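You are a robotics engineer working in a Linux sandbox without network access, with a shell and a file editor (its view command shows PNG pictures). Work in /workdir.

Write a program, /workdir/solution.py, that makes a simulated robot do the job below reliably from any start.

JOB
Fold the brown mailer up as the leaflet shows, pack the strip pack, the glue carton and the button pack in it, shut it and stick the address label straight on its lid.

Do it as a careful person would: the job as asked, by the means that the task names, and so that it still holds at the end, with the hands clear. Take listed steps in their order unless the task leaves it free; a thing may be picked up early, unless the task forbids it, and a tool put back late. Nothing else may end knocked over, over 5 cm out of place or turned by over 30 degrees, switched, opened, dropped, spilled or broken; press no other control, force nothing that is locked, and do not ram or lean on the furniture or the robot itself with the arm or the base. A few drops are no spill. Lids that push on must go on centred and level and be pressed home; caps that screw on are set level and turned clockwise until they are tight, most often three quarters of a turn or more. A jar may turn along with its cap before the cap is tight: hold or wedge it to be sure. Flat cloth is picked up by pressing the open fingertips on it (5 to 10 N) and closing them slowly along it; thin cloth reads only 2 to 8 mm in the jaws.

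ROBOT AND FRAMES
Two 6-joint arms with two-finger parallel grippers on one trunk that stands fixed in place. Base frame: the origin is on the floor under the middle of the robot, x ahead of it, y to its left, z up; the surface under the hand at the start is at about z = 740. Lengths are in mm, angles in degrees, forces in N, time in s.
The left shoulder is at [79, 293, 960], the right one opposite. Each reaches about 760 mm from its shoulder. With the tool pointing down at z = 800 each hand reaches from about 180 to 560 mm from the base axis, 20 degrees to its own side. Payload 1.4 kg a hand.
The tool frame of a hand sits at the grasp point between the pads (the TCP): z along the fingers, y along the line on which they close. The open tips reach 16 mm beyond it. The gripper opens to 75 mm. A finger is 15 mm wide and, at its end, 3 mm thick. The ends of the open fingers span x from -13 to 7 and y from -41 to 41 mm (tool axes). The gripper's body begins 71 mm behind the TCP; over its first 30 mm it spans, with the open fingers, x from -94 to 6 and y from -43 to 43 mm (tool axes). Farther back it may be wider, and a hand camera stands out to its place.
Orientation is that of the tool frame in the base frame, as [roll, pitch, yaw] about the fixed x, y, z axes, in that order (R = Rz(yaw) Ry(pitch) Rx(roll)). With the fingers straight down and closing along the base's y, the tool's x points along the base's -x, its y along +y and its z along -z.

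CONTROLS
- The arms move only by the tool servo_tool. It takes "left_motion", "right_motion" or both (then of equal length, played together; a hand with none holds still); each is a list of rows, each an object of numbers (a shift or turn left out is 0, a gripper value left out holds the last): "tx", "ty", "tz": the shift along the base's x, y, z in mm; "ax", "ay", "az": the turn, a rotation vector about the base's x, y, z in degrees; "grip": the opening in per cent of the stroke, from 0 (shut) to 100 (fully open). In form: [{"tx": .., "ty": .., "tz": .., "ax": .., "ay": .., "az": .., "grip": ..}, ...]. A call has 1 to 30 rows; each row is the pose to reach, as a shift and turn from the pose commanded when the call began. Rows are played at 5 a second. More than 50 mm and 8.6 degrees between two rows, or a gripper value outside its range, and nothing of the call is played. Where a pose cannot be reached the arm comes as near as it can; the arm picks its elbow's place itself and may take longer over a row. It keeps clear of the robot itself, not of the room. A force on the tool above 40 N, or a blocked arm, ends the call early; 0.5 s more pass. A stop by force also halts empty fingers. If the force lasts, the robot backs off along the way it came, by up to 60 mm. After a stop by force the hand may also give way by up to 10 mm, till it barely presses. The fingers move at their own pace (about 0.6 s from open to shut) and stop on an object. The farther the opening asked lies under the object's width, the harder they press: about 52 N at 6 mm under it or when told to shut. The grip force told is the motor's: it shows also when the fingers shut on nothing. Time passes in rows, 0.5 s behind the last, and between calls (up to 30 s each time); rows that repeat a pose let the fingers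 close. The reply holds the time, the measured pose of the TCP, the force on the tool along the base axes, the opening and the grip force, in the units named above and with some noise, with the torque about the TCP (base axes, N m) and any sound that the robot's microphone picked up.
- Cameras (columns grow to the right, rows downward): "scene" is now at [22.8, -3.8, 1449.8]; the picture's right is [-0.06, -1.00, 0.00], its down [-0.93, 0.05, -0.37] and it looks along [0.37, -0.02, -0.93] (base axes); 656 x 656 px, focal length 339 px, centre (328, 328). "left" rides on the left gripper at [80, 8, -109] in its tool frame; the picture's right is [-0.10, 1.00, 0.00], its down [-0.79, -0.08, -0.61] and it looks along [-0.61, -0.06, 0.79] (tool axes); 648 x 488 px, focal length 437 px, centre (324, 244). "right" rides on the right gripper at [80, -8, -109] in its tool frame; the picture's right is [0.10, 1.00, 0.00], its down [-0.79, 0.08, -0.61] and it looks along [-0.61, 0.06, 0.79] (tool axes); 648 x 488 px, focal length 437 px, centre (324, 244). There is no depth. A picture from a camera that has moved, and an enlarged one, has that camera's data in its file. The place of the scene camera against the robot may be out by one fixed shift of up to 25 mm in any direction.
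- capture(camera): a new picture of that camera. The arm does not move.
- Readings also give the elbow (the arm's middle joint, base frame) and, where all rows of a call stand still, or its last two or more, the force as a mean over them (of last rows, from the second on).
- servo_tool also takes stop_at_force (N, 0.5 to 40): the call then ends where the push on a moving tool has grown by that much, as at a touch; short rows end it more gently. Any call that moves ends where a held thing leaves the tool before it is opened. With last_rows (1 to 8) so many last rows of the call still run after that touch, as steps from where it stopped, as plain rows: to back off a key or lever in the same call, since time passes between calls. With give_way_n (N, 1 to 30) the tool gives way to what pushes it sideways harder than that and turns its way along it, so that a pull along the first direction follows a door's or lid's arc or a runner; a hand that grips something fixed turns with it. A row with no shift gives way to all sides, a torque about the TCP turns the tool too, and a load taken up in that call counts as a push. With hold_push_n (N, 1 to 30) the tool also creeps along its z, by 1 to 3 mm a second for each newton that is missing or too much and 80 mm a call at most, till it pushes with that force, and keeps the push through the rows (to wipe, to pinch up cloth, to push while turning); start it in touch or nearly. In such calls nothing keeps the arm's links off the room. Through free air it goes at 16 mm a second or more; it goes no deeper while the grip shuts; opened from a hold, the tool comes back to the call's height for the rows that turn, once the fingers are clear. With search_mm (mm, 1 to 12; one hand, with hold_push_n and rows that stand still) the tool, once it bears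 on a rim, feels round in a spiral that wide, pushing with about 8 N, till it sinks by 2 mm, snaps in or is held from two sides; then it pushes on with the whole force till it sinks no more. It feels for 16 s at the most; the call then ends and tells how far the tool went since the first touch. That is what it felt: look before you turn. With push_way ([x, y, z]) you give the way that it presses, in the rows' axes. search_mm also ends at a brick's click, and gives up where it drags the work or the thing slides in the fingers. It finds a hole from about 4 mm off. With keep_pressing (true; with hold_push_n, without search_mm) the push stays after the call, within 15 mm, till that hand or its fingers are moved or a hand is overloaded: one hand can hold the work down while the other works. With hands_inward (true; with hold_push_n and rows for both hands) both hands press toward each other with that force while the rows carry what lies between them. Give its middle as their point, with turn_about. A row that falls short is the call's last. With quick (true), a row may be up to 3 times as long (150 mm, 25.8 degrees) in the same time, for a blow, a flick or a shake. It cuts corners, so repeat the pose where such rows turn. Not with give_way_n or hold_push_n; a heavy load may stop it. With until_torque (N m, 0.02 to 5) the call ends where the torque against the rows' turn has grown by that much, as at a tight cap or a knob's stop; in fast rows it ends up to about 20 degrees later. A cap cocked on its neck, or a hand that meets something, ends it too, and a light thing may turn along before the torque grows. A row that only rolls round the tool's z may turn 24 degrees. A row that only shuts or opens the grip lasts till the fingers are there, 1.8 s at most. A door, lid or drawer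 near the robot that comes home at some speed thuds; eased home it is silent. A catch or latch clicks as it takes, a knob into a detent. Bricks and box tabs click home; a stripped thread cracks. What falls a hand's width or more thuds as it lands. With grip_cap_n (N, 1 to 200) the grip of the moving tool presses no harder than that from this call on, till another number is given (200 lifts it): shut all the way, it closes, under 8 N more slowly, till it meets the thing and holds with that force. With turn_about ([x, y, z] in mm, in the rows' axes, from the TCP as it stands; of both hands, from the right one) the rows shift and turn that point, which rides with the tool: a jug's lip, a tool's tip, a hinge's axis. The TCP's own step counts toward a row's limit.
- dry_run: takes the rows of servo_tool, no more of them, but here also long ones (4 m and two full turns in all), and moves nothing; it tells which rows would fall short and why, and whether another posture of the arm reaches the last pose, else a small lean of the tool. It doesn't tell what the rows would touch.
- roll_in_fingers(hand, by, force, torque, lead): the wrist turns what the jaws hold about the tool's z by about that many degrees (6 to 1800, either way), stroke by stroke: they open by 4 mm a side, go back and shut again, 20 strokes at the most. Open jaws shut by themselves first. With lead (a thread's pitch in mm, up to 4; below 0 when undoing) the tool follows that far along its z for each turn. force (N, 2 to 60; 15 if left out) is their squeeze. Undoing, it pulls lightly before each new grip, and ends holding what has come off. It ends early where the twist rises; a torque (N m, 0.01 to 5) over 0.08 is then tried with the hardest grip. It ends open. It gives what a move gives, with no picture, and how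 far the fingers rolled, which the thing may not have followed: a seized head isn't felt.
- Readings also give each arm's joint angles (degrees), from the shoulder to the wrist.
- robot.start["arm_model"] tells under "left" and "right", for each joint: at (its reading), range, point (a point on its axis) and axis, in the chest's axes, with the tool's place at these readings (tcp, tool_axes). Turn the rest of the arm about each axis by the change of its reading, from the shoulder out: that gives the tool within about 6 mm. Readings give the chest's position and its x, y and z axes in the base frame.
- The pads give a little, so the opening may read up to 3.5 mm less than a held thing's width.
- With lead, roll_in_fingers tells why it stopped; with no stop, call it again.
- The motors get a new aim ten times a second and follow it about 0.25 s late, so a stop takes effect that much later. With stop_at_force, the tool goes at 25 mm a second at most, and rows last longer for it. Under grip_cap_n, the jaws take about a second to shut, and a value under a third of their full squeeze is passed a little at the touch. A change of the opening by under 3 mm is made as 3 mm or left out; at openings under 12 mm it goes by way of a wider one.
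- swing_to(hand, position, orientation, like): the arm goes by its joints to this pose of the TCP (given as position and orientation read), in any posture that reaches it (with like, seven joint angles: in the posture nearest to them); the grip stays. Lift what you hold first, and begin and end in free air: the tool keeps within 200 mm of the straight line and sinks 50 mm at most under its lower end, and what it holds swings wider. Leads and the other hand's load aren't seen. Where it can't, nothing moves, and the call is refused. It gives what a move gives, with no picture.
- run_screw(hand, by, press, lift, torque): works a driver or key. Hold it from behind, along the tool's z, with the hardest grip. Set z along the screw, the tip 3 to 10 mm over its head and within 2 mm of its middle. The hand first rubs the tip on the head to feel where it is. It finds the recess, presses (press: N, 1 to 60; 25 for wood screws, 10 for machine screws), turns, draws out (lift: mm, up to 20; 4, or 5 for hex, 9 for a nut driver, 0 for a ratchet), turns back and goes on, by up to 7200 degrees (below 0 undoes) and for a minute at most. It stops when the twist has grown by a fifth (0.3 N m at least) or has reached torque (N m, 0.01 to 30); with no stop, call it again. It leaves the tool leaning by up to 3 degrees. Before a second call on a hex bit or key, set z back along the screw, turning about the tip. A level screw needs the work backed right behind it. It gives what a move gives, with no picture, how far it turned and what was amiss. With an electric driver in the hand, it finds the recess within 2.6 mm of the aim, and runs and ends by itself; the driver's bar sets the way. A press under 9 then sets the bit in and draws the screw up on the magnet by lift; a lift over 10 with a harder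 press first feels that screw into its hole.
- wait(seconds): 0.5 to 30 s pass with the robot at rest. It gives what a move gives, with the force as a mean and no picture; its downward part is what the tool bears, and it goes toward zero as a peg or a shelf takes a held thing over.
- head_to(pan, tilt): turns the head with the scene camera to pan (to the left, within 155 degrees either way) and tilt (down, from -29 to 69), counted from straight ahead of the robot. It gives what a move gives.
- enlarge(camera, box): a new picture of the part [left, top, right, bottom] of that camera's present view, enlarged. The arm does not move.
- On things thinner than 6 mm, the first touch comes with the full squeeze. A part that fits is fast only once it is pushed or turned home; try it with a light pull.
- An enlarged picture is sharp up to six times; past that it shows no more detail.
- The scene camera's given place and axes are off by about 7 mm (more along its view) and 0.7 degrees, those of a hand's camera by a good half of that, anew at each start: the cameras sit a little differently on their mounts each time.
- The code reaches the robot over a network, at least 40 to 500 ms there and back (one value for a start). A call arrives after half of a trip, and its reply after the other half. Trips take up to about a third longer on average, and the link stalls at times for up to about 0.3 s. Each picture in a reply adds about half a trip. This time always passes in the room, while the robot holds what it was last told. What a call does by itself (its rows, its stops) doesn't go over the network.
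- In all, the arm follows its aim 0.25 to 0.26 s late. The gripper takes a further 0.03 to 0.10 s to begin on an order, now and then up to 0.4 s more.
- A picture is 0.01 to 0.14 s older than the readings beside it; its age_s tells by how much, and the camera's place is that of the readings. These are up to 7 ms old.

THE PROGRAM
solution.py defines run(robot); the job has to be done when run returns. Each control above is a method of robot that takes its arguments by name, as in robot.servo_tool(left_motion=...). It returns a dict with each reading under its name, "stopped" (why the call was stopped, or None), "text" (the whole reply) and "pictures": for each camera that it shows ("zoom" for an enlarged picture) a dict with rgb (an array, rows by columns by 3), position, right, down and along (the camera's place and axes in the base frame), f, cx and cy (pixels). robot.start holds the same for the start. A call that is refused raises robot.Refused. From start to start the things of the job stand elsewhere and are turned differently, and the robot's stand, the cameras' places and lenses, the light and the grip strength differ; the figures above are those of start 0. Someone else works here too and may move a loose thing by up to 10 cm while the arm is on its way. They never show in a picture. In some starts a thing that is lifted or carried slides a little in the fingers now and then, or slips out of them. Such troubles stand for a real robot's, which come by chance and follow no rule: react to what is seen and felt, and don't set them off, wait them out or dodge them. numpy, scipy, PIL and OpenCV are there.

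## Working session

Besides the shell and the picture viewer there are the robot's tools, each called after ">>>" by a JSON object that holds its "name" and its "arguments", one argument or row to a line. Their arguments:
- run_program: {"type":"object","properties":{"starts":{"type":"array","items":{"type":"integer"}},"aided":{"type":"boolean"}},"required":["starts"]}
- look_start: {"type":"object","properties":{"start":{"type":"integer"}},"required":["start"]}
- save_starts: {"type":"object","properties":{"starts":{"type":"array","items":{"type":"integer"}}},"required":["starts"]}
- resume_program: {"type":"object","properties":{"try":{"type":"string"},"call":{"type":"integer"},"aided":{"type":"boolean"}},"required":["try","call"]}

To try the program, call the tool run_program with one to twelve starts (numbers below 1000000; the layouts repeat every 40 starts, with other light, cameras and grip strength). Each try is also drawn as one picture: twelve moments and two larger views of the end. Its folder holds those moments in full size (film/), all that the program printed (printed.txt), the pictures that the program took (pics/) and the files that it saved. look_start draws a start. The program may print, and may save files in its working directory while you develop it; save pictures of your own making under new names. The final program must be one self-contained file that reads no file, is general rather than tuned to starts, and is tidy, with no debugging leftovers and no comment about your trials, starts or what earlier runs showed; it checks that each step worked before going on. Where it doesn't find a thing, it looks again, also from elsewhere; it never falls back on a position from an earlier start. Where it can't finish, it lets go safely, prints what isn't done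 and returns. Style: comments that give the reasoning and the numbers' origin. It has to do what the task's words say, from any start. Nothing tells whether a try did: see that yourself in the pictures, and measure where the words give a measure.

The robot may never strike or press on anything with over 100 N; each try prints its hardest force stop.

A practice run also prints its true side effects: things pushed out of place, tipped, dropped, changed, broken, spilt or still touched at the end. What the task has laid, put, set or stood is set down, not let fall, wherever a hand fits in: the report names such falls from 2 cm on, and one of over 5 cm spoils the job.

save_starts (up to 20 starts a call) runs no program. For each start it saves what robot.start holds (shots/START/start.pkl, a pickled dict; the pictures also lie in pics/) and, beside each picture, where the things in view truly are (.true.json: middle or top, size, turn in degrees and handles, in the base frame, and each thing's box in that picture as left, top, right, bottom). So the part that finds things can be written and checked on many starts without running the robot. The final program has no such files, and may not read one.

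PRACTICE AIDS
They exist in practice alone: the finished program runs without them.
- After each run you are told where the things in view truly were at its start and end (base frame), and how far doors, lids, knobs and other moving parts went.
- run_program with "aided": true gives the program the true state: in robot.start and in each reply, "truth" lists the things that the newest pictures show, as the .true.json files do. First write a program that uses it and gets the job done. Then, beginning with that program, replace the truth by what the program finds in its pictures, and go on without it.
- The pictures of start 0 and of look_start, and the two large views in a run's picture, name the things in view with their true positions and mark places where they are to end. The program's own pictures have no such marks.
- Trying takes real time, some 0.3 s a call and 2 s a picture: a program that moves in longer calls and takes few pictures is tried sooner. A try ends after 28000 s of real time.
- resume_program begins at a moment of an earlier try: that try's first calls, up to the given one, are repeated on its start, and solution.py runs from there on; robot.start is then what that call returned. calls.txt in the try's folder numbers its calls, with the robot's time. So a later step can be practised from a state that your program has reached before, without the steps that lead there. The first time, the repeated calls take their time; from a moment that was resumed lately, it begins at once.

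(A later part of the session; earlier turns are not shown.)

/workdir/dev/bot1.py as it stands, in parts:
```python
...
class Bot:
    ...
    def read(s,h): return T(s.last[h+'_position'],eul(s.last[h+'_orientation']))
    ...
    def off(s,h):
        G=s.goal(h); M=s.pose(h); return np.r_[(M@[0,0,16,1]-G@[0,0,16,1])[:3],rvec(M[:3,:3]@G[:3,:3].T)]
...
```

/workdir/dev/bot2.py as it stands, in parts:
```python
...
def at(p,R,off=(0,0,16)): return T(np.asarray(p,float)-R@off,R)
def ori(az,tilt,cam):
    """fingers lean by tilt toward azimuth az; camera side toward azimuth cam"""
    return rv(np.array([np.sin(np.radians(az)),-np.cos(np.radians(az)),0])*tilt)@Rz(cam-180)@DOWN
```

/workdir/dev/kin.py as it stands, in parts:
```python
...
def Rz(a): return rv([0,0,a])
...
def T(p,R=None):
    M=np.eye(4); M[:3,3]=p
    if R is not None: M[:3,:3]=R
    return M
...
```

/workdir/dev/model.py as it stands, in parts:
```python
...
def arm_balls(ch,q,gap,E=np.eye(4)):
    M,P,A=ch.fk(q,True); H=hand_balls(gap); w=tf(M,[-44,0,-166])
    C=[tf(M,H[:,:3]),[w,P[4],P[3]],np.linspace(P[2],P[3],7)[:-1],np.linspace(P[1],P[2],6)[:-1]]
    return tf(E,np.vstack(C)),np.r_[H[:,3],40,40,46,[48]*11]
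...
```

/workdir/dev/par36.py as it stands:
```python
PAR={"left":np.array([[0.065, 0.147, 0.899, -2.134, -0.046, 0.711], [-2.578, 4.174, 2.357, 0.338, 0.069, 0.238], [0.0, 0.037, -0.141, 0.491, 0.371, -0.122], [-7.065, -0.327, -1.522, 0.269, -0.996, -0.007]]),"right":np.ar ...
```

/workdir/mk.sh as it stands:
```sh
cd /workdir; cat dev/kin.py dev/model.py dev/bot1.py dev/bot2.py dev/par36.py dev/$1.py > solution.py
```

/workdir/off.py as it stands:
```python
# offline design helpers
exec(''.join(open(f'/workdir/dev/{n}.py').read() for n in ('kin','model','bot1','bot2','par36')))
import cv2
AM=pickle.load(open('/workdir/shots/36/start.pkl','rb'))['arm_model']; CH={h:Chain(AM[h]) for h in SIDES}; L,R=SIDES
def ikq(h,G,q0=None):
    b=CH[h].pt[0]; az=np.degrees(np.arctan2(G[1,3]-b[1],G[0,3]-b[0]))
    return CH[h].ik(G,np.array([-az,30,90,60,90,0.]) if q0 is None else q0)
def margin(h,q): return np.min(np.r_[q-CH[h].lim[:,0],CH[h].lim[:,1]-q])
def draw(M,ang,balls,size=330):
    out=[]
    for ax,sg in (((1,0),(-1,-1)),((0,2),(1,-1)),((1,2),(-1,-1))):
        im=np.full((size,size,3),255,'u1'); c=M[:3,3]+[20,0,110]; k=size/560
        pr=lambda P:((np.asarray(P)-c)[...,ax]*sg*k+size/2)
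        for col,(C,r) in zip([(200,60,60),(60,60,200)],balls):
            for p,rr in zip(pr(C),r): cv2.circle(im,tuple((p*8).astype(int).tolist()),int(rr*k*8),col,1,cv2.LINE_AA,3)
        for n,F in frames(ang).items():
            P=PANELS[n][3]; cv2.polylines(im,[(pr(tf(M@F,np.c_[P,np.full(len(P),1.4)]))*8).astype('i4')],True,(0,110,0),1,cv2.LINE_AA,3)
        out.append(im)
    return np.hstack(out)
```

```bash
cd /workdir && python3 - <<'E'
exec(open('/workdir/off.py').read())
M=T([365,-1,740],Rz(6.8))
o=[2,-30,16]; ims=[]
for uh,u,z in ((105,-100,120),(25,-120,50)):
    qr,e=ikq(R,M@at([uh,20,2],ori(70,20,-90))); br=arm_balls(CH[R],qr,0)
    q,e=ikq(L,M@at([u,20,z],ori(0,5,90),o)); bl=arm_balls(CH[L],q,60)
    ims.append(draw(M@T([0,0,60]),{},[bl,br],400))
cv2.imwrite('v/a.png',np.vstack(ims))
E
```

```text
(no output)
```

View /workdir/v/a.png

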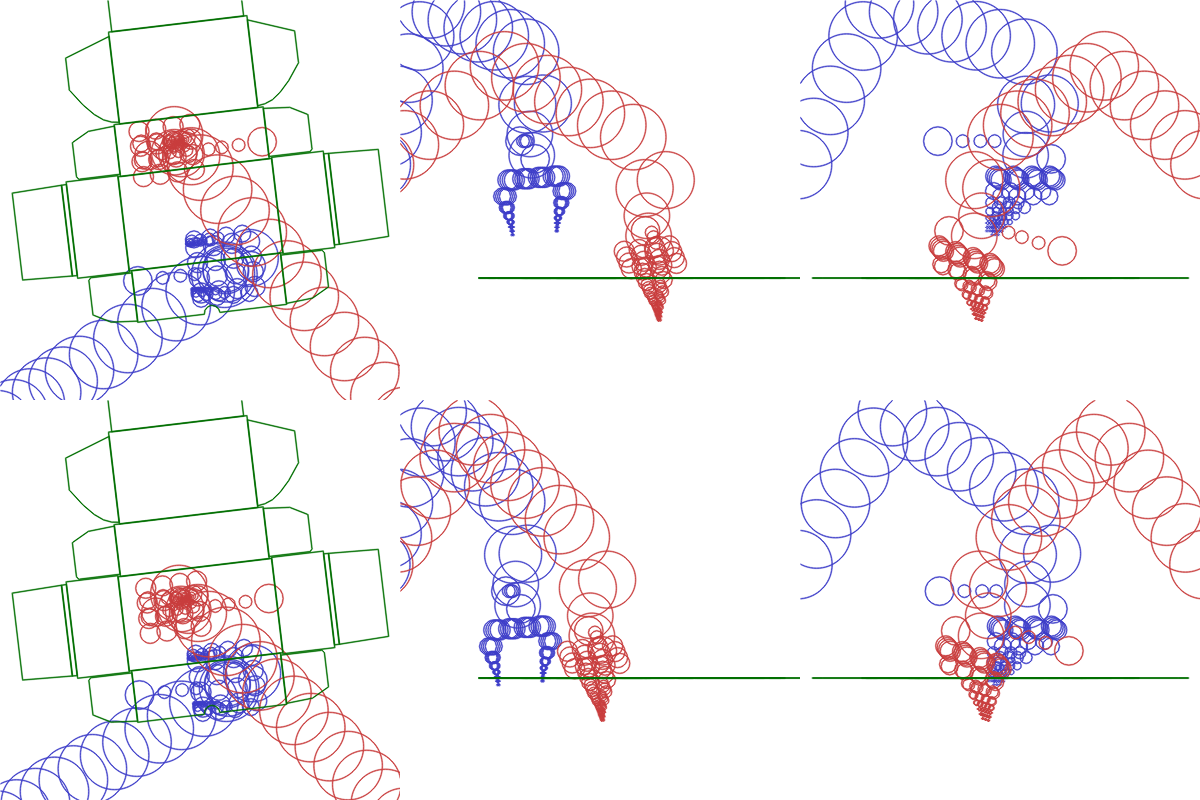

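```bash
mkdir -p /workdir/src && cd /workdir
cat > src/a_geom.py <<'E'
import time

import cv2
import numpy as np
from scipy.ndimage import map_coordinates
from scipy.optimize import least_squares
from scipy.spatial.transform import Rotation

inv, norm = np.linalg.inv, np.linalg.norm
LEFT, RIGHT = 1, -1     # a hand is named by the sign of y on its side
TABLE = 740.0


class Failed(Exception):
    """A step did not work; the text says which."""


# ---------------------------------------------------------------- geometry (mm, degrees)

def turn(vector):
    return Rotation.from_rotvec(np.asarray(vector, float), degrees=True).as_matrix()


def turn_vector(matrix):
    return Rotation.from_matrix(matrix).as_rotvec(degrees=True)


def frame(origin=(0, 0, 0), axes=np.eye(3)):
    pose = np.eye(4)
    pose[:3, :3], pose[:3, 3] = axes, origin
    return pose


def flat(x, y, yaw, z=TABLE):
    return frame((x, y, z), turn((0, 0, yaw)))


def yaw_of(pose):
    return np.degrees(np.arctan2(pose[1, 0], pose[0, 0]))


def carry(pose, points):
    return np.asarray(points, float) @ pose[:3, :3].T + pose[:3, 3]


def unit(vector):
    return np.asarray(vector, float) / norm(vector)


def cos(angle):
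    return np.cos(np.radians(angle))


def sin(angle):
    return np.sin(np.radians(angle))


def span(start, end, step):
    return np.linspace(start, end, int(np.ceil(abs(end - start) / step)) + 1)


def blend(a, b, share):
    """The pose that lies this share of the way from a to b."""
    twist = turn_vector(b[:3, :3] @ a[:3, :3].T)
    return frame(a[:3, 3] + share * (b[:3, 3] - a[:3, 3]), turn(share * twist) @ a[:3, :3])


def rows_needed(a, b, step, twist):
    far = norm(b[:3, 3] - a[:3, 3]) / step
    return int(np.ceil(max(far, norm(turn_vector(b[:3, :3] @ a[:3, :3].T)) / twist, 0.1)))


# ---------------------------------------------------------------- the mailer
# Its frame: origin on the table under the middle of the floor panel, u (x) toward the lid,
# v (y) to the left. The outlines are those of the flat blank, measured in the pictures.

CARD = 2.8
FLOOR_U, FLOOR_V = 66.5, 108.3


def both_halves(half):
    half = np.array(half, float)
    return np.vstack([half, (half * [1, -1])[::-1]])


def blank():
    """name: (parent, a point of the crease, its axis, outline). Paired panels are (name, side)."""
    panels = {
        'floor': (None, None, None, both_halves([(-66.5, 108.3), (66.5, 108.3)])),
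        'front': ('floor', (-66.5, 0), (0, 1), both_halves([(-139, 105), (-66.5, 105)])),
        'back': ('floor', (66.5, 0), (0, -1), both_halves([(66.5, 105), (139.6, 105)])),
        'lid': ('back', (139.6, 0), (0, -1), both_halves([(139.6, 97.6), (269.1, 97.6)])),
        'tuck': ('lid', (269.1, 0), (0, -1),
                 both_halves([(269.1, 93), (315, 93), (326, 90), (334, 82), (336.5, 71)]))}
    ear = np.array([(69.5, 105), (137.5, 105), (134.5, 142), (121.5, 166), (73, 166), (69.5, 163)])
    wing = [(142, 97.6), (263, 97.6), (240, 161.5), (195, 161.5), (172, 145), (157, 131),
            (148, 119), (143.5, 108)]
    for s in (LEFT, RIGHT):
        for name, parent, crease, outline in (
                ('front ear', 'front', 105, ear * [-1, 1]), ('back ear', 'back', 105, ear),
                ('wing', 'lid', 97.6, wing),
                ('outer', 'floor', 108.3, [(-68, 108.3), (68, 108.3), (68, 181.3), (-68, 181.3)]),
                ('top', ('outer', s), 181.3, [(-64, 181.3), (64, 181.3), (64, 188.2), (-64, 188.2)]),
                ('inner', ('top', s), 188.2, [(-64, 188.2), (64, 188.2), (61.3, 258), (-61.3, 258)])):
            panels[name, s] = (parent, (0, s * crease), (s, 0), np.array(outline, float) * [1, s])
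    return panels


PANELS = blank()


def crease(name, angle):
    """The motion that folds a panel of the flat blank by this angle."""
    _, point, axis, _ = PANELS[name]
    pivot, fold = np.array([*point, CARD / 2]), turn(np.array([*axis, 0]) * angle)
    return frame(pivot - fold @ pivot, fold)


def panel_frames(pose, angles):
    frames = {'floor': pose}
    for name, (parent, *_) in PANELS.items():
        if parent:
            frames[name] = frames[parent] @ crease(name, angles.get(name, 0))
    return frames


def outward(outline):
    """Unit normals of a convex outline's edges, pointing out."""
    along = np.roll(outline, -1, 0) - outline
    normals = along[:, ::-1] * [1, -1] / norm(along, axis=1)[:, None]
    return normals * np.sign(np.sum(normals * (outline - outline.mean(0)), 1))[:, None]


def slab_distance(pose, outline, thickness, points):
    """From points to a convex outline that is thickened along its frame's z (never too large)."""
    local, normals = carry(inv(pose), points), outward(outline)
    beside = (local[..., :2] @ normals.T - np.sum(normals * outline, 1)).max(-1)
    above = np.abs(local[..., 2] - thickness / 2) - thickness / 2
    return np.hypot(np.maximum(beside, 0), np.maximum(above, 0))
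E
cat > src/b_arm.py <<'E'


# ---------------------------------------------------------------- one arm

JOINTS = [0, 1, 3, 4, 5, 6]     # the third of the seven readings is no joint
TIP = 16.0                      # the fingertips lie this far beyond the TCP
# Friction makes each joint trail its command by this much (measured in free moves).
LAG = np.array([0.38, 1.4, 1.05, 1.15, 1.1, 0.95])
# N m per radian with which the joints pull toward their command.
STIFFNESS = np.array([80, 80, 80, 10, 10, 10.0])


def hand_balls(gap):
    """Balls (x, y, z, radius) in the tool frame that cover the gripper and its camera."""
    balls = [(x, y, -63, 14) for x in (-82, -57, -31, -6) for y in (-32, -11, 11, 32)]
    balls += [(-44, 0, -95, 32), (-44, 0, -125, 32), (-80, 0, -90, 20), (-44, 0, -166, 40),
              (80, 0, -115, 20), (45, 0, -115, 9), (15, 0, -115, 9)]
    # A finger is a wedge: straight on the camera's side, sloping at 45 degrees on the other.
    for z, back, thick, count in ((14, -4, 2.5, 2), (6, -12, 4, 2), (-4, -22, 7, 3),
                                  (-14, -33, 12, 3), (-26, -48, 17, 3), (-41, -85, 24, 4)):
        balls += [(x, side * (gap + thick) / 2, z, thick / 2) for side in (1, -1)
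                  for x in np.linspace(back + thick / 2, 7 - thick / 2, count)]
    return np.array(balls, float)


class Arm:
    """Kinematics of one arm, for many postures at once, as it is read and as it truly stands."""

    def __init__(self, side, start):
        self.name = 'left' if side == LEFT else 'right'
        model, chest = start['arm_model'][self.name], np.array(start['chest position'])
        self.zero = np.array(model['at'])[JOINTS]
        self.limits = np.array(model['range'])[JOINTS].T
        self.points = np.array(model['point'])[JOINTS] + chest
        self.axes = np.array([unit(model['axis'][j]) for j in JOINTS])
        self.home = frame(model['tcp'] + chest, turn(turn_vector(np.array(model['tool_axes']).T)))
        # Rows: joint offsets, sag per N m of weight, shift and tilt of the arm's foot.
        self.error = np.zeros((3, 6))
        self.gap = start[self.name + '_finger_gap']
        self.resync(start)

    def joints(self, reading):
        return np.array(reading[self.name + '_joint angles'])[JOINTS]

    def resync(self, reading):
        """Take the command to be where the arm stands."""
        self.aim, self.drag = self.joints(reading), np.zeros(6)
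        self.command = self.nominal(self.aim)[0][0]

    def nominal(self, q):
        """Tool poses, joint points and joint axes by the robot's own model."""
        q = np.atleast_2d(q)
        spin, shift = np.tile(np.eye(3), (len(q), 1, 1)), np.zeros((len(q), 3))
        points, axes = [], []
        for point, axis, angle in zip(self.points, self.axes, (q - self.zero).T):
            points.append(spin @ point + shift)
            axes.append(spin @ axis)
            skew = np.cross(np.eye(3), axis)
            spin = spin @ (np.eye(3) + sin(angle)[:, None, None] * skew
                           + (1 - cos(angle))[:, None, None] * (skew @ skew))
            shift = points[-1] - spin @ point
        poses = np.tile(np.eye(4), (len(q), 1, 1))
        poses[:, :3, :3], poses[:, :3, 3] = spin, shift
        return poses @ self.home, np.stack(points, 1), np.stack(axes, 1)

    def true(self, q, error=None):
        """The same with the calibrated errors."""
        offset, sag, foot = self.error if error is None else error
        poses, points, axes = self.nominal(q)
        # Rough masses (kg) of the links beyond each joint: only the load's shape matters.
        centres = [points[:, 1:3].mean(1), points[:, 2:4].mean(1), points[:, 4], points[:, 5],
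                   (poses @ [-35, 0, -100, 1])[:, :3]]
        weight = np.zeros((len(poses), 6))
        for last, (mass, centre) in enumerate(zip((1.2, 0.9, 0.45, 0.4, 0.75), centres), 2):
            lever = np.cross(axes[:, :last], centre[:, None] - points[:, :last])
            weight[:, :last] -= 9.81e-3 * mass * lever[..., 2]
        poses, points, axes = self.nominal(q + offset + sag * weight)
        base = frame(self.points[0] + foot[:3], turn(foot[3:])) @ frame(-self.points[0])
        return base @ poses, carry(base, points), axes @ base[:3, :3].T

    def solve(self, goals):
        """Joint readings at which the tool truly has these poses, and by how much it misses."""
        goals = np.array(goals)
        out = goals[:, :2, 3] - self.points[0, :2]
        q = np.tile([0, 35, 90, 50, 90, 0.0], (len(goals), 1))
        q[:, 0] = -np.degrees(np.arctan2(out[:, 1], out[:, 0]))
        for _ in range(30):
            poses, points, axes = self.true(q)
            twist = turn_vector(goals[:, :3, :3] @ poses[:, :3, :3].transpose(0, 2, 1))
            # A degree of twist counts like 3 mm.
            miss = np.hstack([goals[:, :3, 3] - poses[:, :3, 3], 3 * twist])
            if np.abs(miss).max() < 0.05:
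                break
            slope = np.concatenate([np.radians(np.cross(axes, poses[:, None, :3, 3] - points)),
                                    3 * axes], 2)
            step = np.linalg.solve(slope @ slope.transpose(0, 2, 1) + 0.02 * np.eye(6),
                                   slope @ miss[..., None])[..., 0]
            step /= np.maximum(1, np.abs(step).max(1, keepdims=True) / 25)
            q = np.clip(q + step, self.limits[0] + 3, self.limits[1] - 3)
        return q, norm(miss, axis=1)

    def pose(self):
        """Where the tool is meant to stand now."""
        return self.true(self.aim)[0][0]

    def balls(self, q, gap):
        """Centres (postures, balls, 3) and radii of balls round hand, wrist and both long links."""
        poses, points, _ = self.true(q)
        hand = hand_balls(gap)
        links = [points[:, j] + share * (points[:, j - 1] - points[:, j])
                 for j in (3, 2) for share in (0, 0.2, 0.4, 0.6, 0.8)]
        centres = hand[:, :3] @ poses[:, :3, :3].transpose(0, 2, 1) + poses[:, None, :3, 3]
        centres = np.concatenate([centres, np.stack([points[:, 4], *links], 1)], 1)
        return centres, np.r_[hand[:, 3], 38, [45] * len(links)]

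    def order(self, q, force):
        """The pose to command so that the joints come to q and the fingertips push with force."""
        # A joint that has moved 0.1 degrees one way is sliding that way against its friction.
        self.drag = np.clip(self.drag + (q - self.aim) / 0.1, -1, 1)
        self.aim = q
        (pose,), (points,), (axes,) = self.nominal(q)
        torque = np.cross(axes, carry(pose, (0, 0, TIP)) - points) @ force / 1000
        q = q + LAG * self.drag + np.degrees(torque / STIFFNESS)
        return self.nominal(np.clip(q, self.limits[0] + 0.3, self.limits[1] - 0.3))[0][0]
E
cat > src/c_rig.py <<'E'


# ---------------------------------------------------------------- moving both arms

def tool(point, fingers, camera, offset=(2, 0, TIP)):
    """Tool pose with its point `offset` at `point`, given where fingers and camera side face."""
    z = unit(fingers)
    y = unit(np.cross(z, camera))
    axes = np.c_[np.cross(y, z), y, z]
    return frame(point - axes @ offset, axes)


def mirrored(side, pose):
    """Poses are written for the left hand; this gives the same for either."""
    flip = np.diag([1, side, 1, 1])
    return flip @ pose @ flip


def raised(pose, height):
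    return frame((0, 0, height)) @ pose


def backed(pose, distance):
    return pose @ frame((0, 0, -distance))


class Rig:
    """The two arms, what is known to stand round them, and the ways to move them."""

    def __init__(self, robot):
        self.robot, self.reading = robot, robot.start
        self.arms = {side: Arm(side, robot.start) for side in (LEFT, RIGHT)}
        self.box = None         # the mailer's pose
        self.angles = {}        # and the angles of its creases
        self.obstacles = {}     # name: (pose, outline, height)

    def actual(self, side):
        arm = self.arms[side]
        return arm.true(arm.joints(self.reading))[0][0]

    def play(self, side, postures, gap=None, force=(0, 0, 0)):
        """Take one arm through these postures, one a row; gap and force may change by row."""
        arm = self.arms[side]
        gaps = np.broadcast_to(arm.gap if gap is None else gap, len(postures))
        rows, last = [], arm.command
        for q, width, push in zip(postures, gaps, np.broadcast_to(force, (len(postures), 3))):
            pose = arm.order(q, push)
            count = rows_needed(last, pose, 49, 8.4)    # servo_tool's limits for a row
            rows += [(blend(last, pose, (k + 1) / count), width) for k in range(count)]
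            last = pose
        for first in range(0, len(rows), 30):
            motion = []
            for pose, width in rows[first:first + 30]:
                change = np.r_[pose[:3, 3] - arm.command[:3, 3],
                               turn_vector(pose[:3, :3] @ arm.command[:3, :3].T)]
                motion.append(dict(zip(('tx', 'ty', 'tz', 'ax', 'ay', 'az'), change.tolist())))
                if gap is not None:
                    motion[-1]['grip'] = float(width / 0.75)
            self.reading = self.robot.servo_tool(**{arm.name + '_motion': motion})
            arm.command, arm.gap = pose, width
            if self.reading['stopped'] or 'short by' in self.reading['text']:
                arm.resync(self.reading)
                raise Failed(f'the {arm.name} arm was stopped on its way')

    def follow(self, side, poses, gap=None, force=(0, 0, 0)):
        postures, miss = self.arms[side].solve(poses)
        if miss.max() > 2:
            raise Failed(f'the {self.arms[side].name} arm cannot reach its work')
        self.play(side, postures, gap, force)

    def line(self, side, goal, step=15, gap=None, force=(0, 0, 0)):
        """Straight to the goal, step mm a row."""
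        start = self.arms[side].pose()
        count = rows_needed(start, goal, step, 6)
        self.follow(side, [blend(start, goal, (k + 1) / count) for k in range(count)], gap, force)

    def stay(self, side, gap=None, force=(0, 0, 0), rows=2):
        self.play(side, [self.arms[side].aim] * rows, gap, force)

    def room(self, side, postures, gap, angles=None, ignore=()):
        """The clearance of an arm in these postures from each thing round it."""
        centres, radii = self.arms[side].balls(postures, gap)
        other = self.arms[-side]
        (theirs,), their_radii = other.balls(other.aim, other.gap)
        big, their_big = radii > 8, their_radii > 8
        apart = norm(centres[:, big, None] - theirs[their_big], axis=3) - their_radii[their_big]
        # The plate that carries the arms reaches to x = 160, at z = 875 to 895.
        plate = np.hypot(np.maximum(centres[..., 0] - 160, 0),
                         np.maximum(np.abs(centres[..., 2] - 885) - 10, 0))
        gaps = {'arm': apart.min(2) - radii[big], 'plate': (plate - radii)[:, :-5],
                'table': centres[..., 2] - radii - TABLE}
        slabs = dict(self.obstacles)
        if self.box is not None:
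            for name, pose in panel_frames(self.box, {**self.angles, **(angles or {})}).items():
                slabs[name] = (pose, PANELS[name][3], CARD)
        for name, slab in slabs.items():
            gaps[name] = slab_distance(*slab, centres) - radii
        return {name: gap.min(1) for name, gap in gaps.items() if name not in ignore}

    def parked(self, side):
        """Beside the mailer and high enough to pass over feeder, packs and side walls."""
        return mirrored(side, tool((290, 390, TABLE + 190), (0, 0, -1), (-1, 0, 0)))

    def travel(self, side, goal, gap):
        """Through free air to the goal, by the route that keeps best clear of everything."""
        arm, best = self.arms[side], (-np.inf, None)
        start, width = arm.pose(), max(gap, arm.gap)
        ways = [(0, 0, 0), (0, 0, 50), (0, 0, 110), (-50, 0, 80), (0, side * 70, 60),
                (-60, side * 110, 110)]
        poses = [frame(way) @ end for end in (start, goal) for way in ways]
        stops, miss = arm.solve(poses + [self.parked(side)])
        if miss[len(ways)] > 2:
            raise Failed(f'the {arm.name} arm cannot reach its work')
        stops[0] = arm.aim
        routes = [[0, k, *via, k + len(ways), len(ways)] for via in ([], [-1]) for k in range(len(ways))]
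        for route in routes:
            path = [arm.aim]
            for q in stops[route[1:]]:
                path += list(np.linspace(path[-1], q, int(np.ceil(np.abs(q - path[-1]).max() / 5)) + 1)[1:])
            clear = np.min(list(self.room(side, path, width).values()), 0)
            # The arm cuts corners, so 30 mm are asked for, but less near the route's ends.
            tips = arm.true(path)[0][:, :3, 3]
            wanted = np.minimum(30, np.minimum(clear[0] + norm(tips - tips[0], axis=1) / 4,
                                               clear[-1] + norm(tips - tips[-1], axis=1) / 4))
            score = (clear - wanted).min() - len(path) / 10
            if score > best[0]:
                best = (score, path, clear)
            if (clear - wanted).min() > -1:
                break
        if best[2].min() < min(0, best[2][0], best[2][-1]) - 1:
            raise Failed(f'the {arm.name} arm has no free way')
        self.play(side, best[1], gap)

    def park(self, *sides):
        for side in sides:
            self.travel(side, self.parked(side), self.arms[side].gap)
E
cat > src/x_dev.py <<'E'


# ================= development hooks (not part of the final program)
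import pickle, os
np.set_printoptions(precision=1,suppress=True,linewidth=200)
PAR36={1:np.array([[0.065, 0.147, 0.899, -2.134, -0.046, 0.711], [0.0, 0.037, -0.141, 0.491, 0.371, -0.122], [-7.065, -0.327, -1.522, 0.269, -0.996, -0.007]]),-1:np.array([[0.434, -1.282, 1.656, 4.505, 1.618, -2.029], [0.0, 0.075, -0.082, 0.601, 0.841, 0.019], [22.886, 4.805, -7.865, -0.238, -0.792, 0.048]])}
TN={'front wall':'front','back wall':'back','lid':'lid','tuck flap':'tuck'}
for _s,_n in ((1,'left'),(-1,'right')):
    for _a,_b in (('front ear','front ear'),('back ear','back ear'),('lid wing','wing'),('outer wall','outer'),('wall top','top'),('inner wall','inner')): TN[_n+' '+_a]=(_b,_s)
def short(k): return k if isinstance(k,str) else 'LR'[k[1]<0]+''.join(w[:1 if ' ' in k[0] else 3] for w in k[0].split())
def truth_state(truth):
    d={t['name'].replace('brown mailer','').strip():t for t in truth or []}; ang={TN[k]:t['now'] for k,t in d.items() if k in TN}
    A=[];B=[]
    if '' in d: A.append((0,0)); B.append(d['']['centre'][:2])
    for k,t in d.items():
        if k in TN and PANELS[TN[k]][0]=='floor': A.append(PANELS[TN[k]][1]); B.append(t['pivot'][:2])
    if len(A)<2: return None,ang,d
    A=np.array(A,float)@[1,1j]; B=np.array(B,float)@[1,1j]; r=np.sum((B-B.mean())*np.conj(A-A.mean())); r/=abs(r); c=B.mean()-r*A.mean()
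    return flat(c.real,c.imag,np.degrees(np.angle(r))),ang,d
def tell(job,label='',side=None,off=(2,0,16)):
    if getattr(job.robot,'fake',0): return
    M,ang,d=truth_state(job.reading.get('truth')); last=job.__dict__.setdefault('told',{}); s=''
    if side: s=str(job.box[:3,:3].T@(carry(job.actual(side),off)-carry(job.arms[side].pose(),off)))
    if M is not None:
        p=np.r_[M[:2,3],yaw_of(M),d.get('',{}).get('tilt',0)]
        if np.abs(p-last.get('p',1e3)).max()>1: s+=' box'+str(p); last['p']=p
    for k,a in ang.items():
        if abs(a-last.get(k,0))>1.5: s+=' %s=%.0f'%(short(k),a); last[k]=a
    print('%.0f'%job.reading['t'],label,s)
def truth_look(job,snap=True):
    if getattr(job.robot,'fake',0): return
    if snap: job.reading=job.robot.capture(camera='scene')
    M,ang,d=truth_state(job.reading['truth']); job.angles.update(ang)
    if M is not None: job.box=M
def checkpoint(job,name):
    if getattr(job.robot,'fake',0): print('--',name); return
    st={k:v for k,v in job.__dict__.items() if k not in('robot','reading')}
    pickle.dump(st,open('cp_%s.pkl'%name,'wb')); print('== cp',name,job.reading['t'])
def restore(cls,robot,run,name):
    job=cls.__new__(cls); job.__dict__.update(pickle.load(open(f'/workdir/runs/{run}/cp_{name}.pkl','rb'))); job.robot=robot; job.reading=robot.start; return job
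import sys as _sys
for _c in [v for v in list(globals().values()) if isinstance(v,type) and v.__module__==__name__]:
    _c.__module__='sol'
_m=type(_sys)('sol'); _m.__dict__.update(globals()); _sys.modules['sol']=_m
E
python3 - <<'E'
import os; os.chdir('/workdir')
exec(''.join(open(f'src/{n}.py').read() for n in ('a_geom','b_arm','c_rig','x_dev')))
st=pickle.load(open('shots/36/start.pkl','rb')); print(list(st.keys()))
a=Arm(1,st); print(a.command, st['left_position'])
a.error=PAR36[1]; t=time.time(); q,m=a.solve([tool((400,100,760+k),(0,-.3,-1),(-1,0,0)) for k in range(40)]); print(time.time()-t,q[0],m.max())
E
```

```text
['stopped', 'text', 't', 'left_position', 'left_orientation', 'left_force', 'left_ft_torque', 'left_finger_gap', 'left_grasp_force', 'left_joint angles', 'left_elbow', 'right_position', 'right_orientation', 'right_force', 'right_ft_torque', 'right_finger_gap', 'right_grasp_force', 'right_joint angles', 'right_elbow', 'chest position', 'chest axes', 'head pan, tilt', 'pictures', 'arm_model']
[[ -1.   -0.   -0.  222.9]
 [ -0.    1.    0.  502.9]
 [  0.    0.   -1.  999. ]
 [  0.    0.    0.    1. ]] [222.9, 503.3, 998.9]
0.024451255798339844 [20.5 44.3 93.4 38.3 73.8 20.7] 0.004872464256044921
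```

```bash
cd /workdir && cat > src/e_fold.py <<'E'


# ---------------------------------------------------------------- folding

TO_ROBOT = (-1, 0, 0)


def lean(sideways, forward=0):
    """Direction of a left hand's fingers that lean inward and away from the robot."""
    return np.array([sin(forward) * cos(sideways), -sin(sideways), -cos(forward) * cos(sideways)])


def pad(point, fingers, camera, gap, push):
    """Tool pose with the end of that finger at `point` whose inner face looks along `push`."""
    across = tool((0, 0, 0), fingers, camera)[:3, 1]
    return tool(point, fingers, camera, (2, -np.sign(across @ push) * gap / 2, TIP))


class Folder(Rig):

    def on_box(self, side, pose):
        return self.box @ mirrored(side, pose)

    def stroke(self, side, poses, gap=None, force=(0, 0, 0)):
        """Follow poses and forces that are written for the left hand in the mailer's frame."""
        force = np.array(force) * [1, side, 1] @ self.box[:3, :3].T
        self.follow(side, [self.on_box(side, pose) for pose in poses], gap, force)

    def slide(self, side, goal, step=5, gap=None, force=(0, 0, 0)):
        force = np.array(force) * [1, side, 1] @ self.box[:3, :3].T
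        self.line(side, self.on_box(side, goal), step, gap, force)

    def hold(self, side, u, v, fingers, camera=TO_ROBOT, force=20):
        """Press the card on the table with the shut fingertips."""
        spot = tool((u, v, CARD), fingers, camera)
        self.travel(side, self.on_box(side, raised(spot, 25)), 0)
        self.slide(side, spot, 8)
        self.stay(side, force=(0, 0, -force))

    def let_go(self, side):
        self.stay(side, rows=1)
        self.line(side, raised(self.arms[side].pose(), 30), 10)

    def start_flap(self, side, u, hinge, edge, push, angle, forward):
        """Rub a flat flap up by its edge with a finger's pad, far enough to keep a gap."""
        fingers, gap = lean(5, forward), 50

        def at(v, z):
            low = 5 * sin(forward)      # a leaning finger meets the table with its corner
            return pad((u, v, z + low), fingers, TO_ROBOT, gap, (0, -1, 0))

        self.travel(side, self.on_box(side, at(edge + 12, 25)), gap)
        self.slide(side, at(edge + 12, 0), 6)
        self.slide(side, at(edge, -1), 3, force=(0, 0, -3))
        self.stroke(side, [at(edge, -1)] * 2, force=(0, -push, -3)); tell(self,'push',side)
        reach = edge - hinge
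        arc = span(0, angle, 3)[1:]
        self.stroke(side, [at(hinge + reach * cos(a), reach * sin(a) - 1) for a in arc],
                    force=[(0, -push * cos(a), push * (0.4 - sin(a))) for a in arc]); tell(self,'lifted',side)
        self.slide(side, at(edge + 15, reach * sin(angle) + 5), 8); tell(self,'released')

    def fork(self, floor=0, back=0, depth=112):
        """The hand's pose with one finger under the wing while the blank bends at those creases."""
        bend = floor + back
        flatten = min(1, bend / 60)
        grip = pad((205, depth, 2), lean(62 + 23 * flatten, 20 + 70 * flatten), TO_ROBOT, 40, (0, 0, 1))
        return inv(crease('front', floor)) @ crease('back', back) @ grip

    def raise_back(self):
        s = LEFT
        self.hold(-s, 110, 50, lean(20, 15)); tell(self,'hold',-s)
        self.start_flap(s, 205, 97.6, 161.5, 5.5, 33, 25)
        checkpoint(self,'wing')
        self.travel(s, self.on_box(s, raised(self.fork(depth=180), 20)), 40)
        self.slide(s, self.fork(depth=180))
        self.slide(s, self.fork(), force=(0, 0, -1)); tell(self,'under',s)
        self.let_go(-s)
        self.hold(-s, -110, 60, lean(15), (-0.3, 1, 0)); tell(self,'hold',-s)
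        self.stroke(s, [self.fork(floor=a) for a in span(0, 45, 3)]); tell(self,'front',s)
        self.stroke(s, [self.fork(floor=a) for a in span(45, 0, 3)]); tell(self,'down',s)
        self.let_go(-s); self.angles['front']=19
        self.hold(-s, -25, 70, lean(25, 10), force=25); tell(self,'hold',-s)
        checkpoint(self,'fork')
        self.stroke(s, [self.fork(back=a) for a in span(0, 100, 4)]); tell(self,'back',s)
        self.stroke(s, [self.fork(back=a) for a in span(100, 50, 4)]); tell(self,'rest',s)
        self.line(s, backed(self.arms[s].pose(), 70)); tell(self,'out',s); self.angles['back']=52
        checkpoint(self,'half')
E
cat > dry.py <<'E'
import os,sys; os.chdir('/workdir')
exec(open('solution.py').read())
class Fake:
    fake=1
    def __init__(s): s.start=pickle.load(open('shots/36/start.pkl','rb'))
    def servo_tool(s,**k): return dict(s.start,stopped=None,text='')
    def wait(s,**k): return s.start
def watch(job,limit=8):
    play=job.play; 
    def follow(side,poses,gap=None,force=(0,0,0)):
        q,miss=job.arms[side].solve(poses); ln=[f.lineno for f in __import__('traceback').extract_stack() if f.name not in('follow','line','slide','stroke','<module>','hold','let_go')][-1]
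        g=job.arms[side].gap if gap is None else np.max(gap)
        r=job.room(side,q,g); L=job.arms[side].limits; m=np.minimum(q-L[0],L[1]-q)
        w={short(k):'%d@%d'%(v.min(),v.argmin()) for k,v in r.items() if v.min()<(20 if k in('arm','plate') else limit) and k in SHOW}
        if miss.max()>2 or m.min()<8 or w: print(ln,'LR'[side<0],len(q),'MISS %.0f@%d'%(miss.max(),miss.argmax()) if miss.max()>2 else '','J%d=%.0f@%d'%(m.min(0).argmin()+1,m.min(),m.min(1).argmin()) if m.min()<8 else '',w)
        play(side,q,gap,force)
    job.follow=follow
SHOW=['arm','plate']
def draw(job,size=330):
    out=[]; M=job.box; balls=[(a.balls(a.aim,a.gap)[0][0],a.balls(a.aim,a.gap)[1]) for a in job.arms.values()]
    for ax,sg in (((1,0),(-1,-1)),((0,2),(1,-1)),((1,2),(-1,-1))):
        im=np.full((size,size,3),255,'u1'); c=M[:3,3]+[20,0,150]; k=size/560
        pr=lambda P:((np.asarray(P)-c)[...,ax]*sg*k+size/2)
        for col,(C,r) in zip([(200,60,60),(60,60,200)],balls):
            for p,rr in zip(pr(C),r): cv2.circle(im,tuple((p*8).astype(int).tolist()),int(rr*k*8),col,1,cv2.LINE_AA,3)
        for n,F in panel_frames(M,job.angles).items():
            P=PANELS[n][3]; cv2.polylines(im,[(pr(carry(F,np.c_[P,np.full(len(P),1.4)]))*8).astype('i4')],True,(0,110,0),1,cv2.LINE_AA,3)
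        out.append(im)
    return np.hstack(out)
def fake(x=365,y=-1,psi=6.8,cls=None):
    job=(cls or Folder)(Fake()); job.box=flat(x,y,psi); watch(job); job.park(1,-1); return job
E
cat > mk.sh <<'E'
cd /workdir; cat src/[a-w]_*.py src/x_dev.py dev/$1.py > solution.py
E
cat > dev/f1.py <<'E'
def run(robot):
    job=Folder(robot)
    for s in (1,-1): job.arms[s].error=PAR36[s]
    job.park(1,-1); truth_look(job); checkpoint(job,'start')
    job.raise_back()
E
sh mk.sh f1; python3 - <<'E'
exec(open('/workdir/dry.py').read())
for p in ((365,-1,6.8),(330,0,0)):
    t=time.time(); job=fake(*p); job.raise_back(); print(time.time()-t)
E
```

```text
-- wing
478 L 16 MISS 27@15 J4=3@14 {}
479 L 16 MISS 27@0 J4=3@0 {}
-- fork
483 L 26 MISS 179@25 J4=3@9 {}
484 L 14 MISS 179@0 J4=3@0 {}
485 L 5 MISS 17@4 J4=3@0 {}
-- half
2.0686252117156982
-- wing
477 R 4   {'plate': '17@0'}
478 L 16 MISS 54@15 J4=3@13 {}
479 L 16 MISS 54@0 J4=3@0 {}
480 R 3   {'plate': '16@2'}
-- fork
483 L 26 MISS 215@25 J4=3@9 {}
484 L 14 MISS 215@0 J4=3@0 {}
485 L 5 MISS 43@4 J4=3@0 {}
-- half
1.520279884338379
```

```bash
cd /workdir && python3 - <<'E'
s=open('src/e_fold.py').read()
s=s.replace("""        bend = floor + back
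        flatten = min(1, bend / 60)
        grip = pad((205, depth, 2), lean(62 + 23 * flatten, 20 + 70 * flatten), TO_ROBOT, 40, (0, 0, 1))
""","""        grip = pad((205, depth, 2), lean(62, 20 - 0.6 * (floor + back)), TO_ROBOT, 40, (0, 0, 1))
""")
open('src/e_fold.py','w').write(s)
E
sh mk.sh f1; python3 - <<'E'
exec(open('/workdir/dry.py').read())
SHOW+=['table']
for p in ((365,-1,6.8),(330,0,0),(340,100,0),(340,-70,0)):
    print(p); job=fake(*p); job.raise_back(); 
    SHOW=['arm','plate']
job=fake(); 
for d in (180,112): print({short(k):v.round() for k,v in job.room(1,job.arms[1].solve([job.on_box(1,job.fork(depth=d))])[0],40).items() if v<20}, (job.arms[1].balls(job.arms[1].solve([job.on_box(1,job.fork(depth=d))])[0],40)[0][0][:23,2]-740-hand_balls(40)[:23,3]).round())
E
```

```text
(365, -1, 6.8)
468 R 4   {'table': '2@3'}
452 L 5   {'table': '0@4'}
453 L 5   {'table': '0@4'}
454 L 2   {'table': '0@0'}
457 L 11   {'table': '3@0'}
-- wing
472 L 5   {'table': '0@4'}
473 L 14   {'table': '0@13'}
475 R 4   {'table': '2@3'}
476 L 16   {'table': '0@0'}
477 L 16   {'table': '0@15'}
479 R 4   {'table': '2@3'}
-- fork
481 L 26   {'table': '0@0'}
-- half
(330, 0, 0)
-- wing
475 R 4   {'plate': '17@0'}
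478 R 3   {'plate': '16@2'}
-- fork
-- half
(340, 100, 0)
-- wing
-- fork
-- half
(340, -70, 0)
-- wing
-- fork
-- half
{'table': array([0.]), 'Lwin': array([19.])} [75. 57. 37. 18. 74. 55. 35. 16. 72. 53. 33. 14. 70. 51. 31. 13. 40. 53. 53. 63. 52. 66. 68.]
{'table': array([0.]), 'lid': array([15.]), 'Lwin': array([-1.])} [75. 57. 37. 18. 74. 55. 35. 16. 72. 53. 33. 14. 70. 51. 31. 13. 40. 53. 53. 63. 52. 66. 68.]
```

>>> {"name": "run_program", "arguments": {
  "starts": [36],
  "aided": true
}}

```text
start 36: the program crashed; ended at 1 s after 1 calls; force stops 0; side effects: none; picture: runs/019_start36/film.png
truly, at the start (base frame, mm): brown mailer middle [365.0, -1.0, 741.0], turned -83.0 degrees; strip pack middle [617.0, 342.0, 757.0], turned -90.0 degrees; brown mailer inside top [369.0, 0.0, 743.0], turned -83.0 degrees; glue carton middle [542.0, 343.0, 757.0], turned -90.0 degrees; button pack middle [467.0, 343.0, 757.0], turned -90.0 degrees; address label middle [374.0, -343.0, 815.0], turned -82.0 degrees; brown mailer right front ear middle [280.0, -147.0, 741.0], turned to -0.0 degrees (shut 90.0, open 0.0); brown mailer right outer wall middle [382.0, -145.0, 741.0], turned to 0.0 degrees (shut 90.0, open 0.0); brown mailer front wall middle [263.0, -13.0, 741.0], turned to 0.0 degrees (shut 90.0, open 0.0); brown mailer right wall top middle [387.0, -184.0, 741.0], turned to 0.0 degrees (shut 90.0, open 0.0); brown mailer right inner wall middle [391.0, -223.0, 741.0], turned to 0.0 degrees (shut 90.0, open 0.0); brown mailer right back ear middle [482.0, -123.0, 741.0], turned to 0.0 degrees (shut 90.0, open 0.0); brown mailer back wall middle [467.0, 11.0, 741.0], turned to -0.0 degrees (shut 90.0, open 0.0); brown mailer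 left front ear middle [248.0, 121.0, 741.0], turned to -0.0 degrees (shut 90.0, open 0.0); label feeder middle [406.0, -338.0, 777.0], turned -82.0 degrees; brown mailer left outer wall middle [348.0, 143.0, 741.0], turned to 0.0 degrees (shut 90.0, open 0.0)
truly, at the end (base frame, mm): brown mailer middle [365.0, -1.0, 741.0], turned -83.0 degrees; strip pack middle [617.0, 342.0, 757.0], turned -90.0 degrees; brown mailer inside top [369.0, 0.0, 743.0], turned -83.0 degrees; glue carton middle [542.0, 343.0, 757.0], turned -90.0 degrees; button pack middle [467.0, 343.0, 757.0], turned -90.0 degrees; address label middle [374.0, -343.0, 815.0], turned -82.0 degrees; brown mailer right front ear middle [280.0, -147.0, 741.0], turned to -0.0 degrees (shut 90.0, open 0.0); brown mailer right outer wall middle [382.0, -145.0, 741.0], turned to 0.0 degrees (shut 90.0, open 0.0); brown mailer front wall middle [263.0, -13.0, 741.0], turned to 0.0 degrees (shut 90.0, open 0.0); brown mailer right wall top middle [387.0, -184.0, 741.0], turned to 0.0 degrees (shut 90.0, open 0.0); brown mailer right inner wall middle [391.0, -223.0, 741.0], turned to 0.0 degrees (shut 90.0, open 0.0); brown mailer right back ear middle [482.0, -123.0, 741.0], turned to 0.0 degrees (shut 90.0, open 0.0); brown mailer back wall middle [467.0, 11.0, 741.0], turned to -0.0 degrees (shut 90.0, open 0.0); brown mailer left front ear middle [248.0, 121.0, 741.0], turned to -0.0 degrees (shut 90.0, open 0.0); label feeder middle [406.0, -338.0, 777.0], turned -82.0 degrees; brown mailer left outer wall middle [348.0, 143.0, 741.0], turned to 0.0 degrees (shut 90.0, open 0.0)
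truly, parts that move: brown mailer right front ear turns from 90 (shut) to 0 (open) degrees: -0 at the start, -0 to -0 on the way, -0 at the end; brown mailer right outer wall turns from 90 (shut) to 0 (open) degrees: 0 at the start, 0 to 0 on the way, 0 at the end; brown mailer front wall turns from 90 (shut) to 0 (open) degrees: 0 at the start, 0 to 0 on the way, 0 at the end; brown mailer right wall top turns from 90 (shut) to 0 (open) degrees: 0 at the start, 0 to 0 on the way, 0 at the end; brown mailer right inner wall turns from 90 (shut) to 0 (open) degrees: 0 at the start, 0 to 0 on the way, 0 at the end; brown mailer right back ear turns from 90 (shut) to 0 (open) degrees: 0 at the start, 0 to 0 on the way, 0 at the end; brown mailer back wall turns from 90 (shut) to 0 (open) degrees: -0 at the start, -0 to -0 on the way, -0 at the end; brown mailer left front ear turns from 90 (shut) to 0 (open) degrees: -0 at the start, -0 to -0 on the way, -0 at the end
Traceback (most recent call last):
  File "solution.py", line 532, in run
    job.park(1,-1); truth_look(job); checkpoint(job,'start')
    ~~~~~~~~^^^^^^
  File "solution.py", line 399, in park
    self.travel(side, self.parked(side), self.arms[side].gap)
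    ~~~~~~~~~~~^^^^^^^^^^^^^^^^^^^^^^^^^^^^^^^^^^^^^^^^^^^^^^
  File "solution.py", line 395, in travel
    self.play(side, best[1], gap)
    ~~~~~~~~~^^^^^^^^^^^^^^^^^^^^
  File "solution.py", line 322, in play
    self.reading = self.robot.servo_tool(**{arm.name + '_motion': motion})
                   ~~~~~~~~~~~~~~~~~~~~~^^^^^^^^^^^^^^^^^^^^^^^^^^^^^^^^^^
Refused: 100.13333333333333 is not a number from 0 to 100
```

```bash
cd /workdir && sed -i "s|float(width / 0.75)|float(np.clip(width / 0.75, 0, 100))|" src/c_rig.py && sh mk.sh f1
```

```text
(no output)
```

>>> {"name": "run_program", "arguments": {
  "starts": [36],
  "aided": true
}}

```text
start 36: the program crashed; ended at 6 s after 2 calls; force stops 0; side effects: none; picture: runs/020_start36/film.png
truly, at the start (base frame, mm): brown mailer middle [365.0, -1.0, 741.0], turned -83.0 degrees; strip pack middle [617.0, 342.0, 757.0], turned -90.0 degrees; brown mailer inside top [369.0, 0.0, 743.0], turned -83.0 degrees; glue carton middle [542.0, 343.0, 757.0], turned -90.0 degrees; button pack middle [467.0, 343.0, 757.0], turned -90.0 degrees; address label middle [374.0, -343.0, 815.0], turned -82.0 degrees; brown mailer right front ear middle [280.0, -147.0, 741.0], turned to -0.0 degrees (shut 90.0, open 0.0); brown mailer right outer wall middle [382.0, -145.0, 741.0], turned to 0.0 degrees (shut 90.0, open 0.0); brown mailer front wall middle [263.0, -13.0, 741.0], turned to 0.0 degrees (shut 90.0, open 0.0); brown mailer right wall top middle [387.0, -184.0, 741.0], turned to 0.0 degrees (shut 90.0, open 0.0); brown mailer right inner wall middle [391.0, -223.0, 741.0], turned to 0.0 degrees (shut 90.0, open 0.0); brown mailer right back ear middle [482.0, -123.0, 741.0], turned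 to 0.0 degrees (shut 90.0, open 0.0); brown mailer back wall middle [467.0, 11.0, 741.0], turned to -0.0 degrees (shut 90.0, open 0.0); brown mailer left front ear middle [248.0, 121.0, 741.0], turned to -0.0 degrees (shut 90.0, open 0.0); label feeder middle [406.0, -338.0, 777.0], turned -82.0 degrees; brown mailer left outer wall middle [348.0, 143.0, 741.0], turned to 0.0 degrees (shut 90.0, open 0.0)
truly, at the end (base frame, mm): brown mailer middle [365.0, -1.0, 741.0], turned -83.0 degrees; strip pack middle [617.0, 342.0, 757.0], turned -90.0 degrees; brown mailer inside top [369.0, 0.0, 743.0], turned -83.0 degrees; glue carton middle [542.0, 343.0, 757.0], turned -90.0 degrees; button pack middle [467.0, 343.0, 757.0], turned -90.0 degrees; address label middle [374.0, -343.0, 815.0], turned -82.0 degrees; label feeder middle [406.0, -338.0, 777.0], turned -82.0 degrees; brown mailer left inner wall middle [338.0, 222.0, 741.0], turned to 0.0 degrees (shut 90.0, open 0.0); brown mailer right inner wall middle [391.0, -223.0, 741.0], turned to 0.0 degrees (shut 90.0, open 0.0); brown mailer left wall top middle [343.0, 183.0, 741.0], turned to 0.0 degrees (shut 90.0, open 0.0); brown mailer right wall top middle [387.0, -184.0, 741.0], turned to 0.0 degrees (shut 90.0, open 0.0); brown mailer right front ear middle [280.0, -147.0, 741.0], turned to -0.0 degrees (shut 90.0, open 0.0); brown mailer left outer wall middle [348.0, 143.0, 741.0], turned to 0.0 degrees (shut 90.0, open 0.0); order picking board middle [542.0, 343.0, 744.0], turned -90.0 degrees; brown mailer right outer wall middle [382.0, -145.0, 741.0], turned to 0.0 degrees (shut 90.0, open 0.0); brown mailer left front ear middle [248.0, 121.0, 741.0], turned to -0.0 degrees (shut 90.0, open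 0.0)
truly, parts that move: brown mailer right front ear turns from 90 (shut) to 0 (open) degrees: -0 at the start, -0 to -0 on the way, -0 at the end; brown mailer right outer wall turns from 90 (shut) to 0 (open) degrees: 0 at the start, 0 to 0 on the way, 0 at the end; brown mailer front wall turns from 90 (shut) to 0 (open) degrees: 0 at the start, 0 to 0 on the way, 0 at the end; brown mailer right wall top turns from 90 (shut) to 0 (open) degrees: 0 at the start, 0 to 0 on the way, 0 at the end; brown mailer right inner wall turns from 90 (shut) to 0 (open) degrees: 0 at the start, 0 to 0 on the way, 0 at the end; brown mailer right back ear turns from 90 (shut) to 0 (open) degrees: 0 at the start, 0 to 0 on the way, 0 at the end; brown mailer back wall turns from 90 (shut) to 0 (open) degrees: -0 at the start, -0 to -0 on the way, -0 at the end; brown mailer left front ear turns from 90 (shut) to 0 (open) degrees: -0 at the start, -0 to -0 on the way, -0 at the end
-- start
Traceback (most recent call last):
  File "solution.py", line 533, in run
    job.raise_back()
    ~~~~~~~~~~~~~~^^
  File "solution.py", line 468, in raise_back
    self.hold(-s, 110, 50, lean(20, 15)); tell(self,'hold',-s)
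    ~~~~~~~~~^^^^^^^^^^^^^^^^^^^^^^^^^^^
  File "solution.py", line 435, in hold
    self.travel(side, self.on_box(side, raised(spot, 25)), 0)
                      ~~~~~~~~~~~^^^^^^^^^^^^^^^^^^^^^^^^
  File "solution.py", line 421, in on_box
    return self.box @ mirrored(side, pose)
           ~~~~~~~~~^~~~~~~~~~~~~~~~~~~~~~
ValueError: matmul: Input operand 0 does not have enough dimensions (has 0, gufunc core with signature (n?,k),(k,m?)->(n?,m?) requires 1)
```

```bash
cd /workdir && sed -i "s|getattr(job.robot,'fake',0)|type(job.robot).__name__=='Fake'|" src/x_dev.py && cat >> src/x_dev.py <<'E'
def run(robot):
    import traceback
    try: trial(robot)
    except Exception as e:
        print('FAILED',repr(e),[f.lineno for f in traceback.extract_tb(e.__traceback__)][1:])
    robot.head_to(pan=150,tilt=-25)
E
sed -i 's/def run/def trial/' dev/f1.py; sh mk.sh f1
```

```text
(no output)
```

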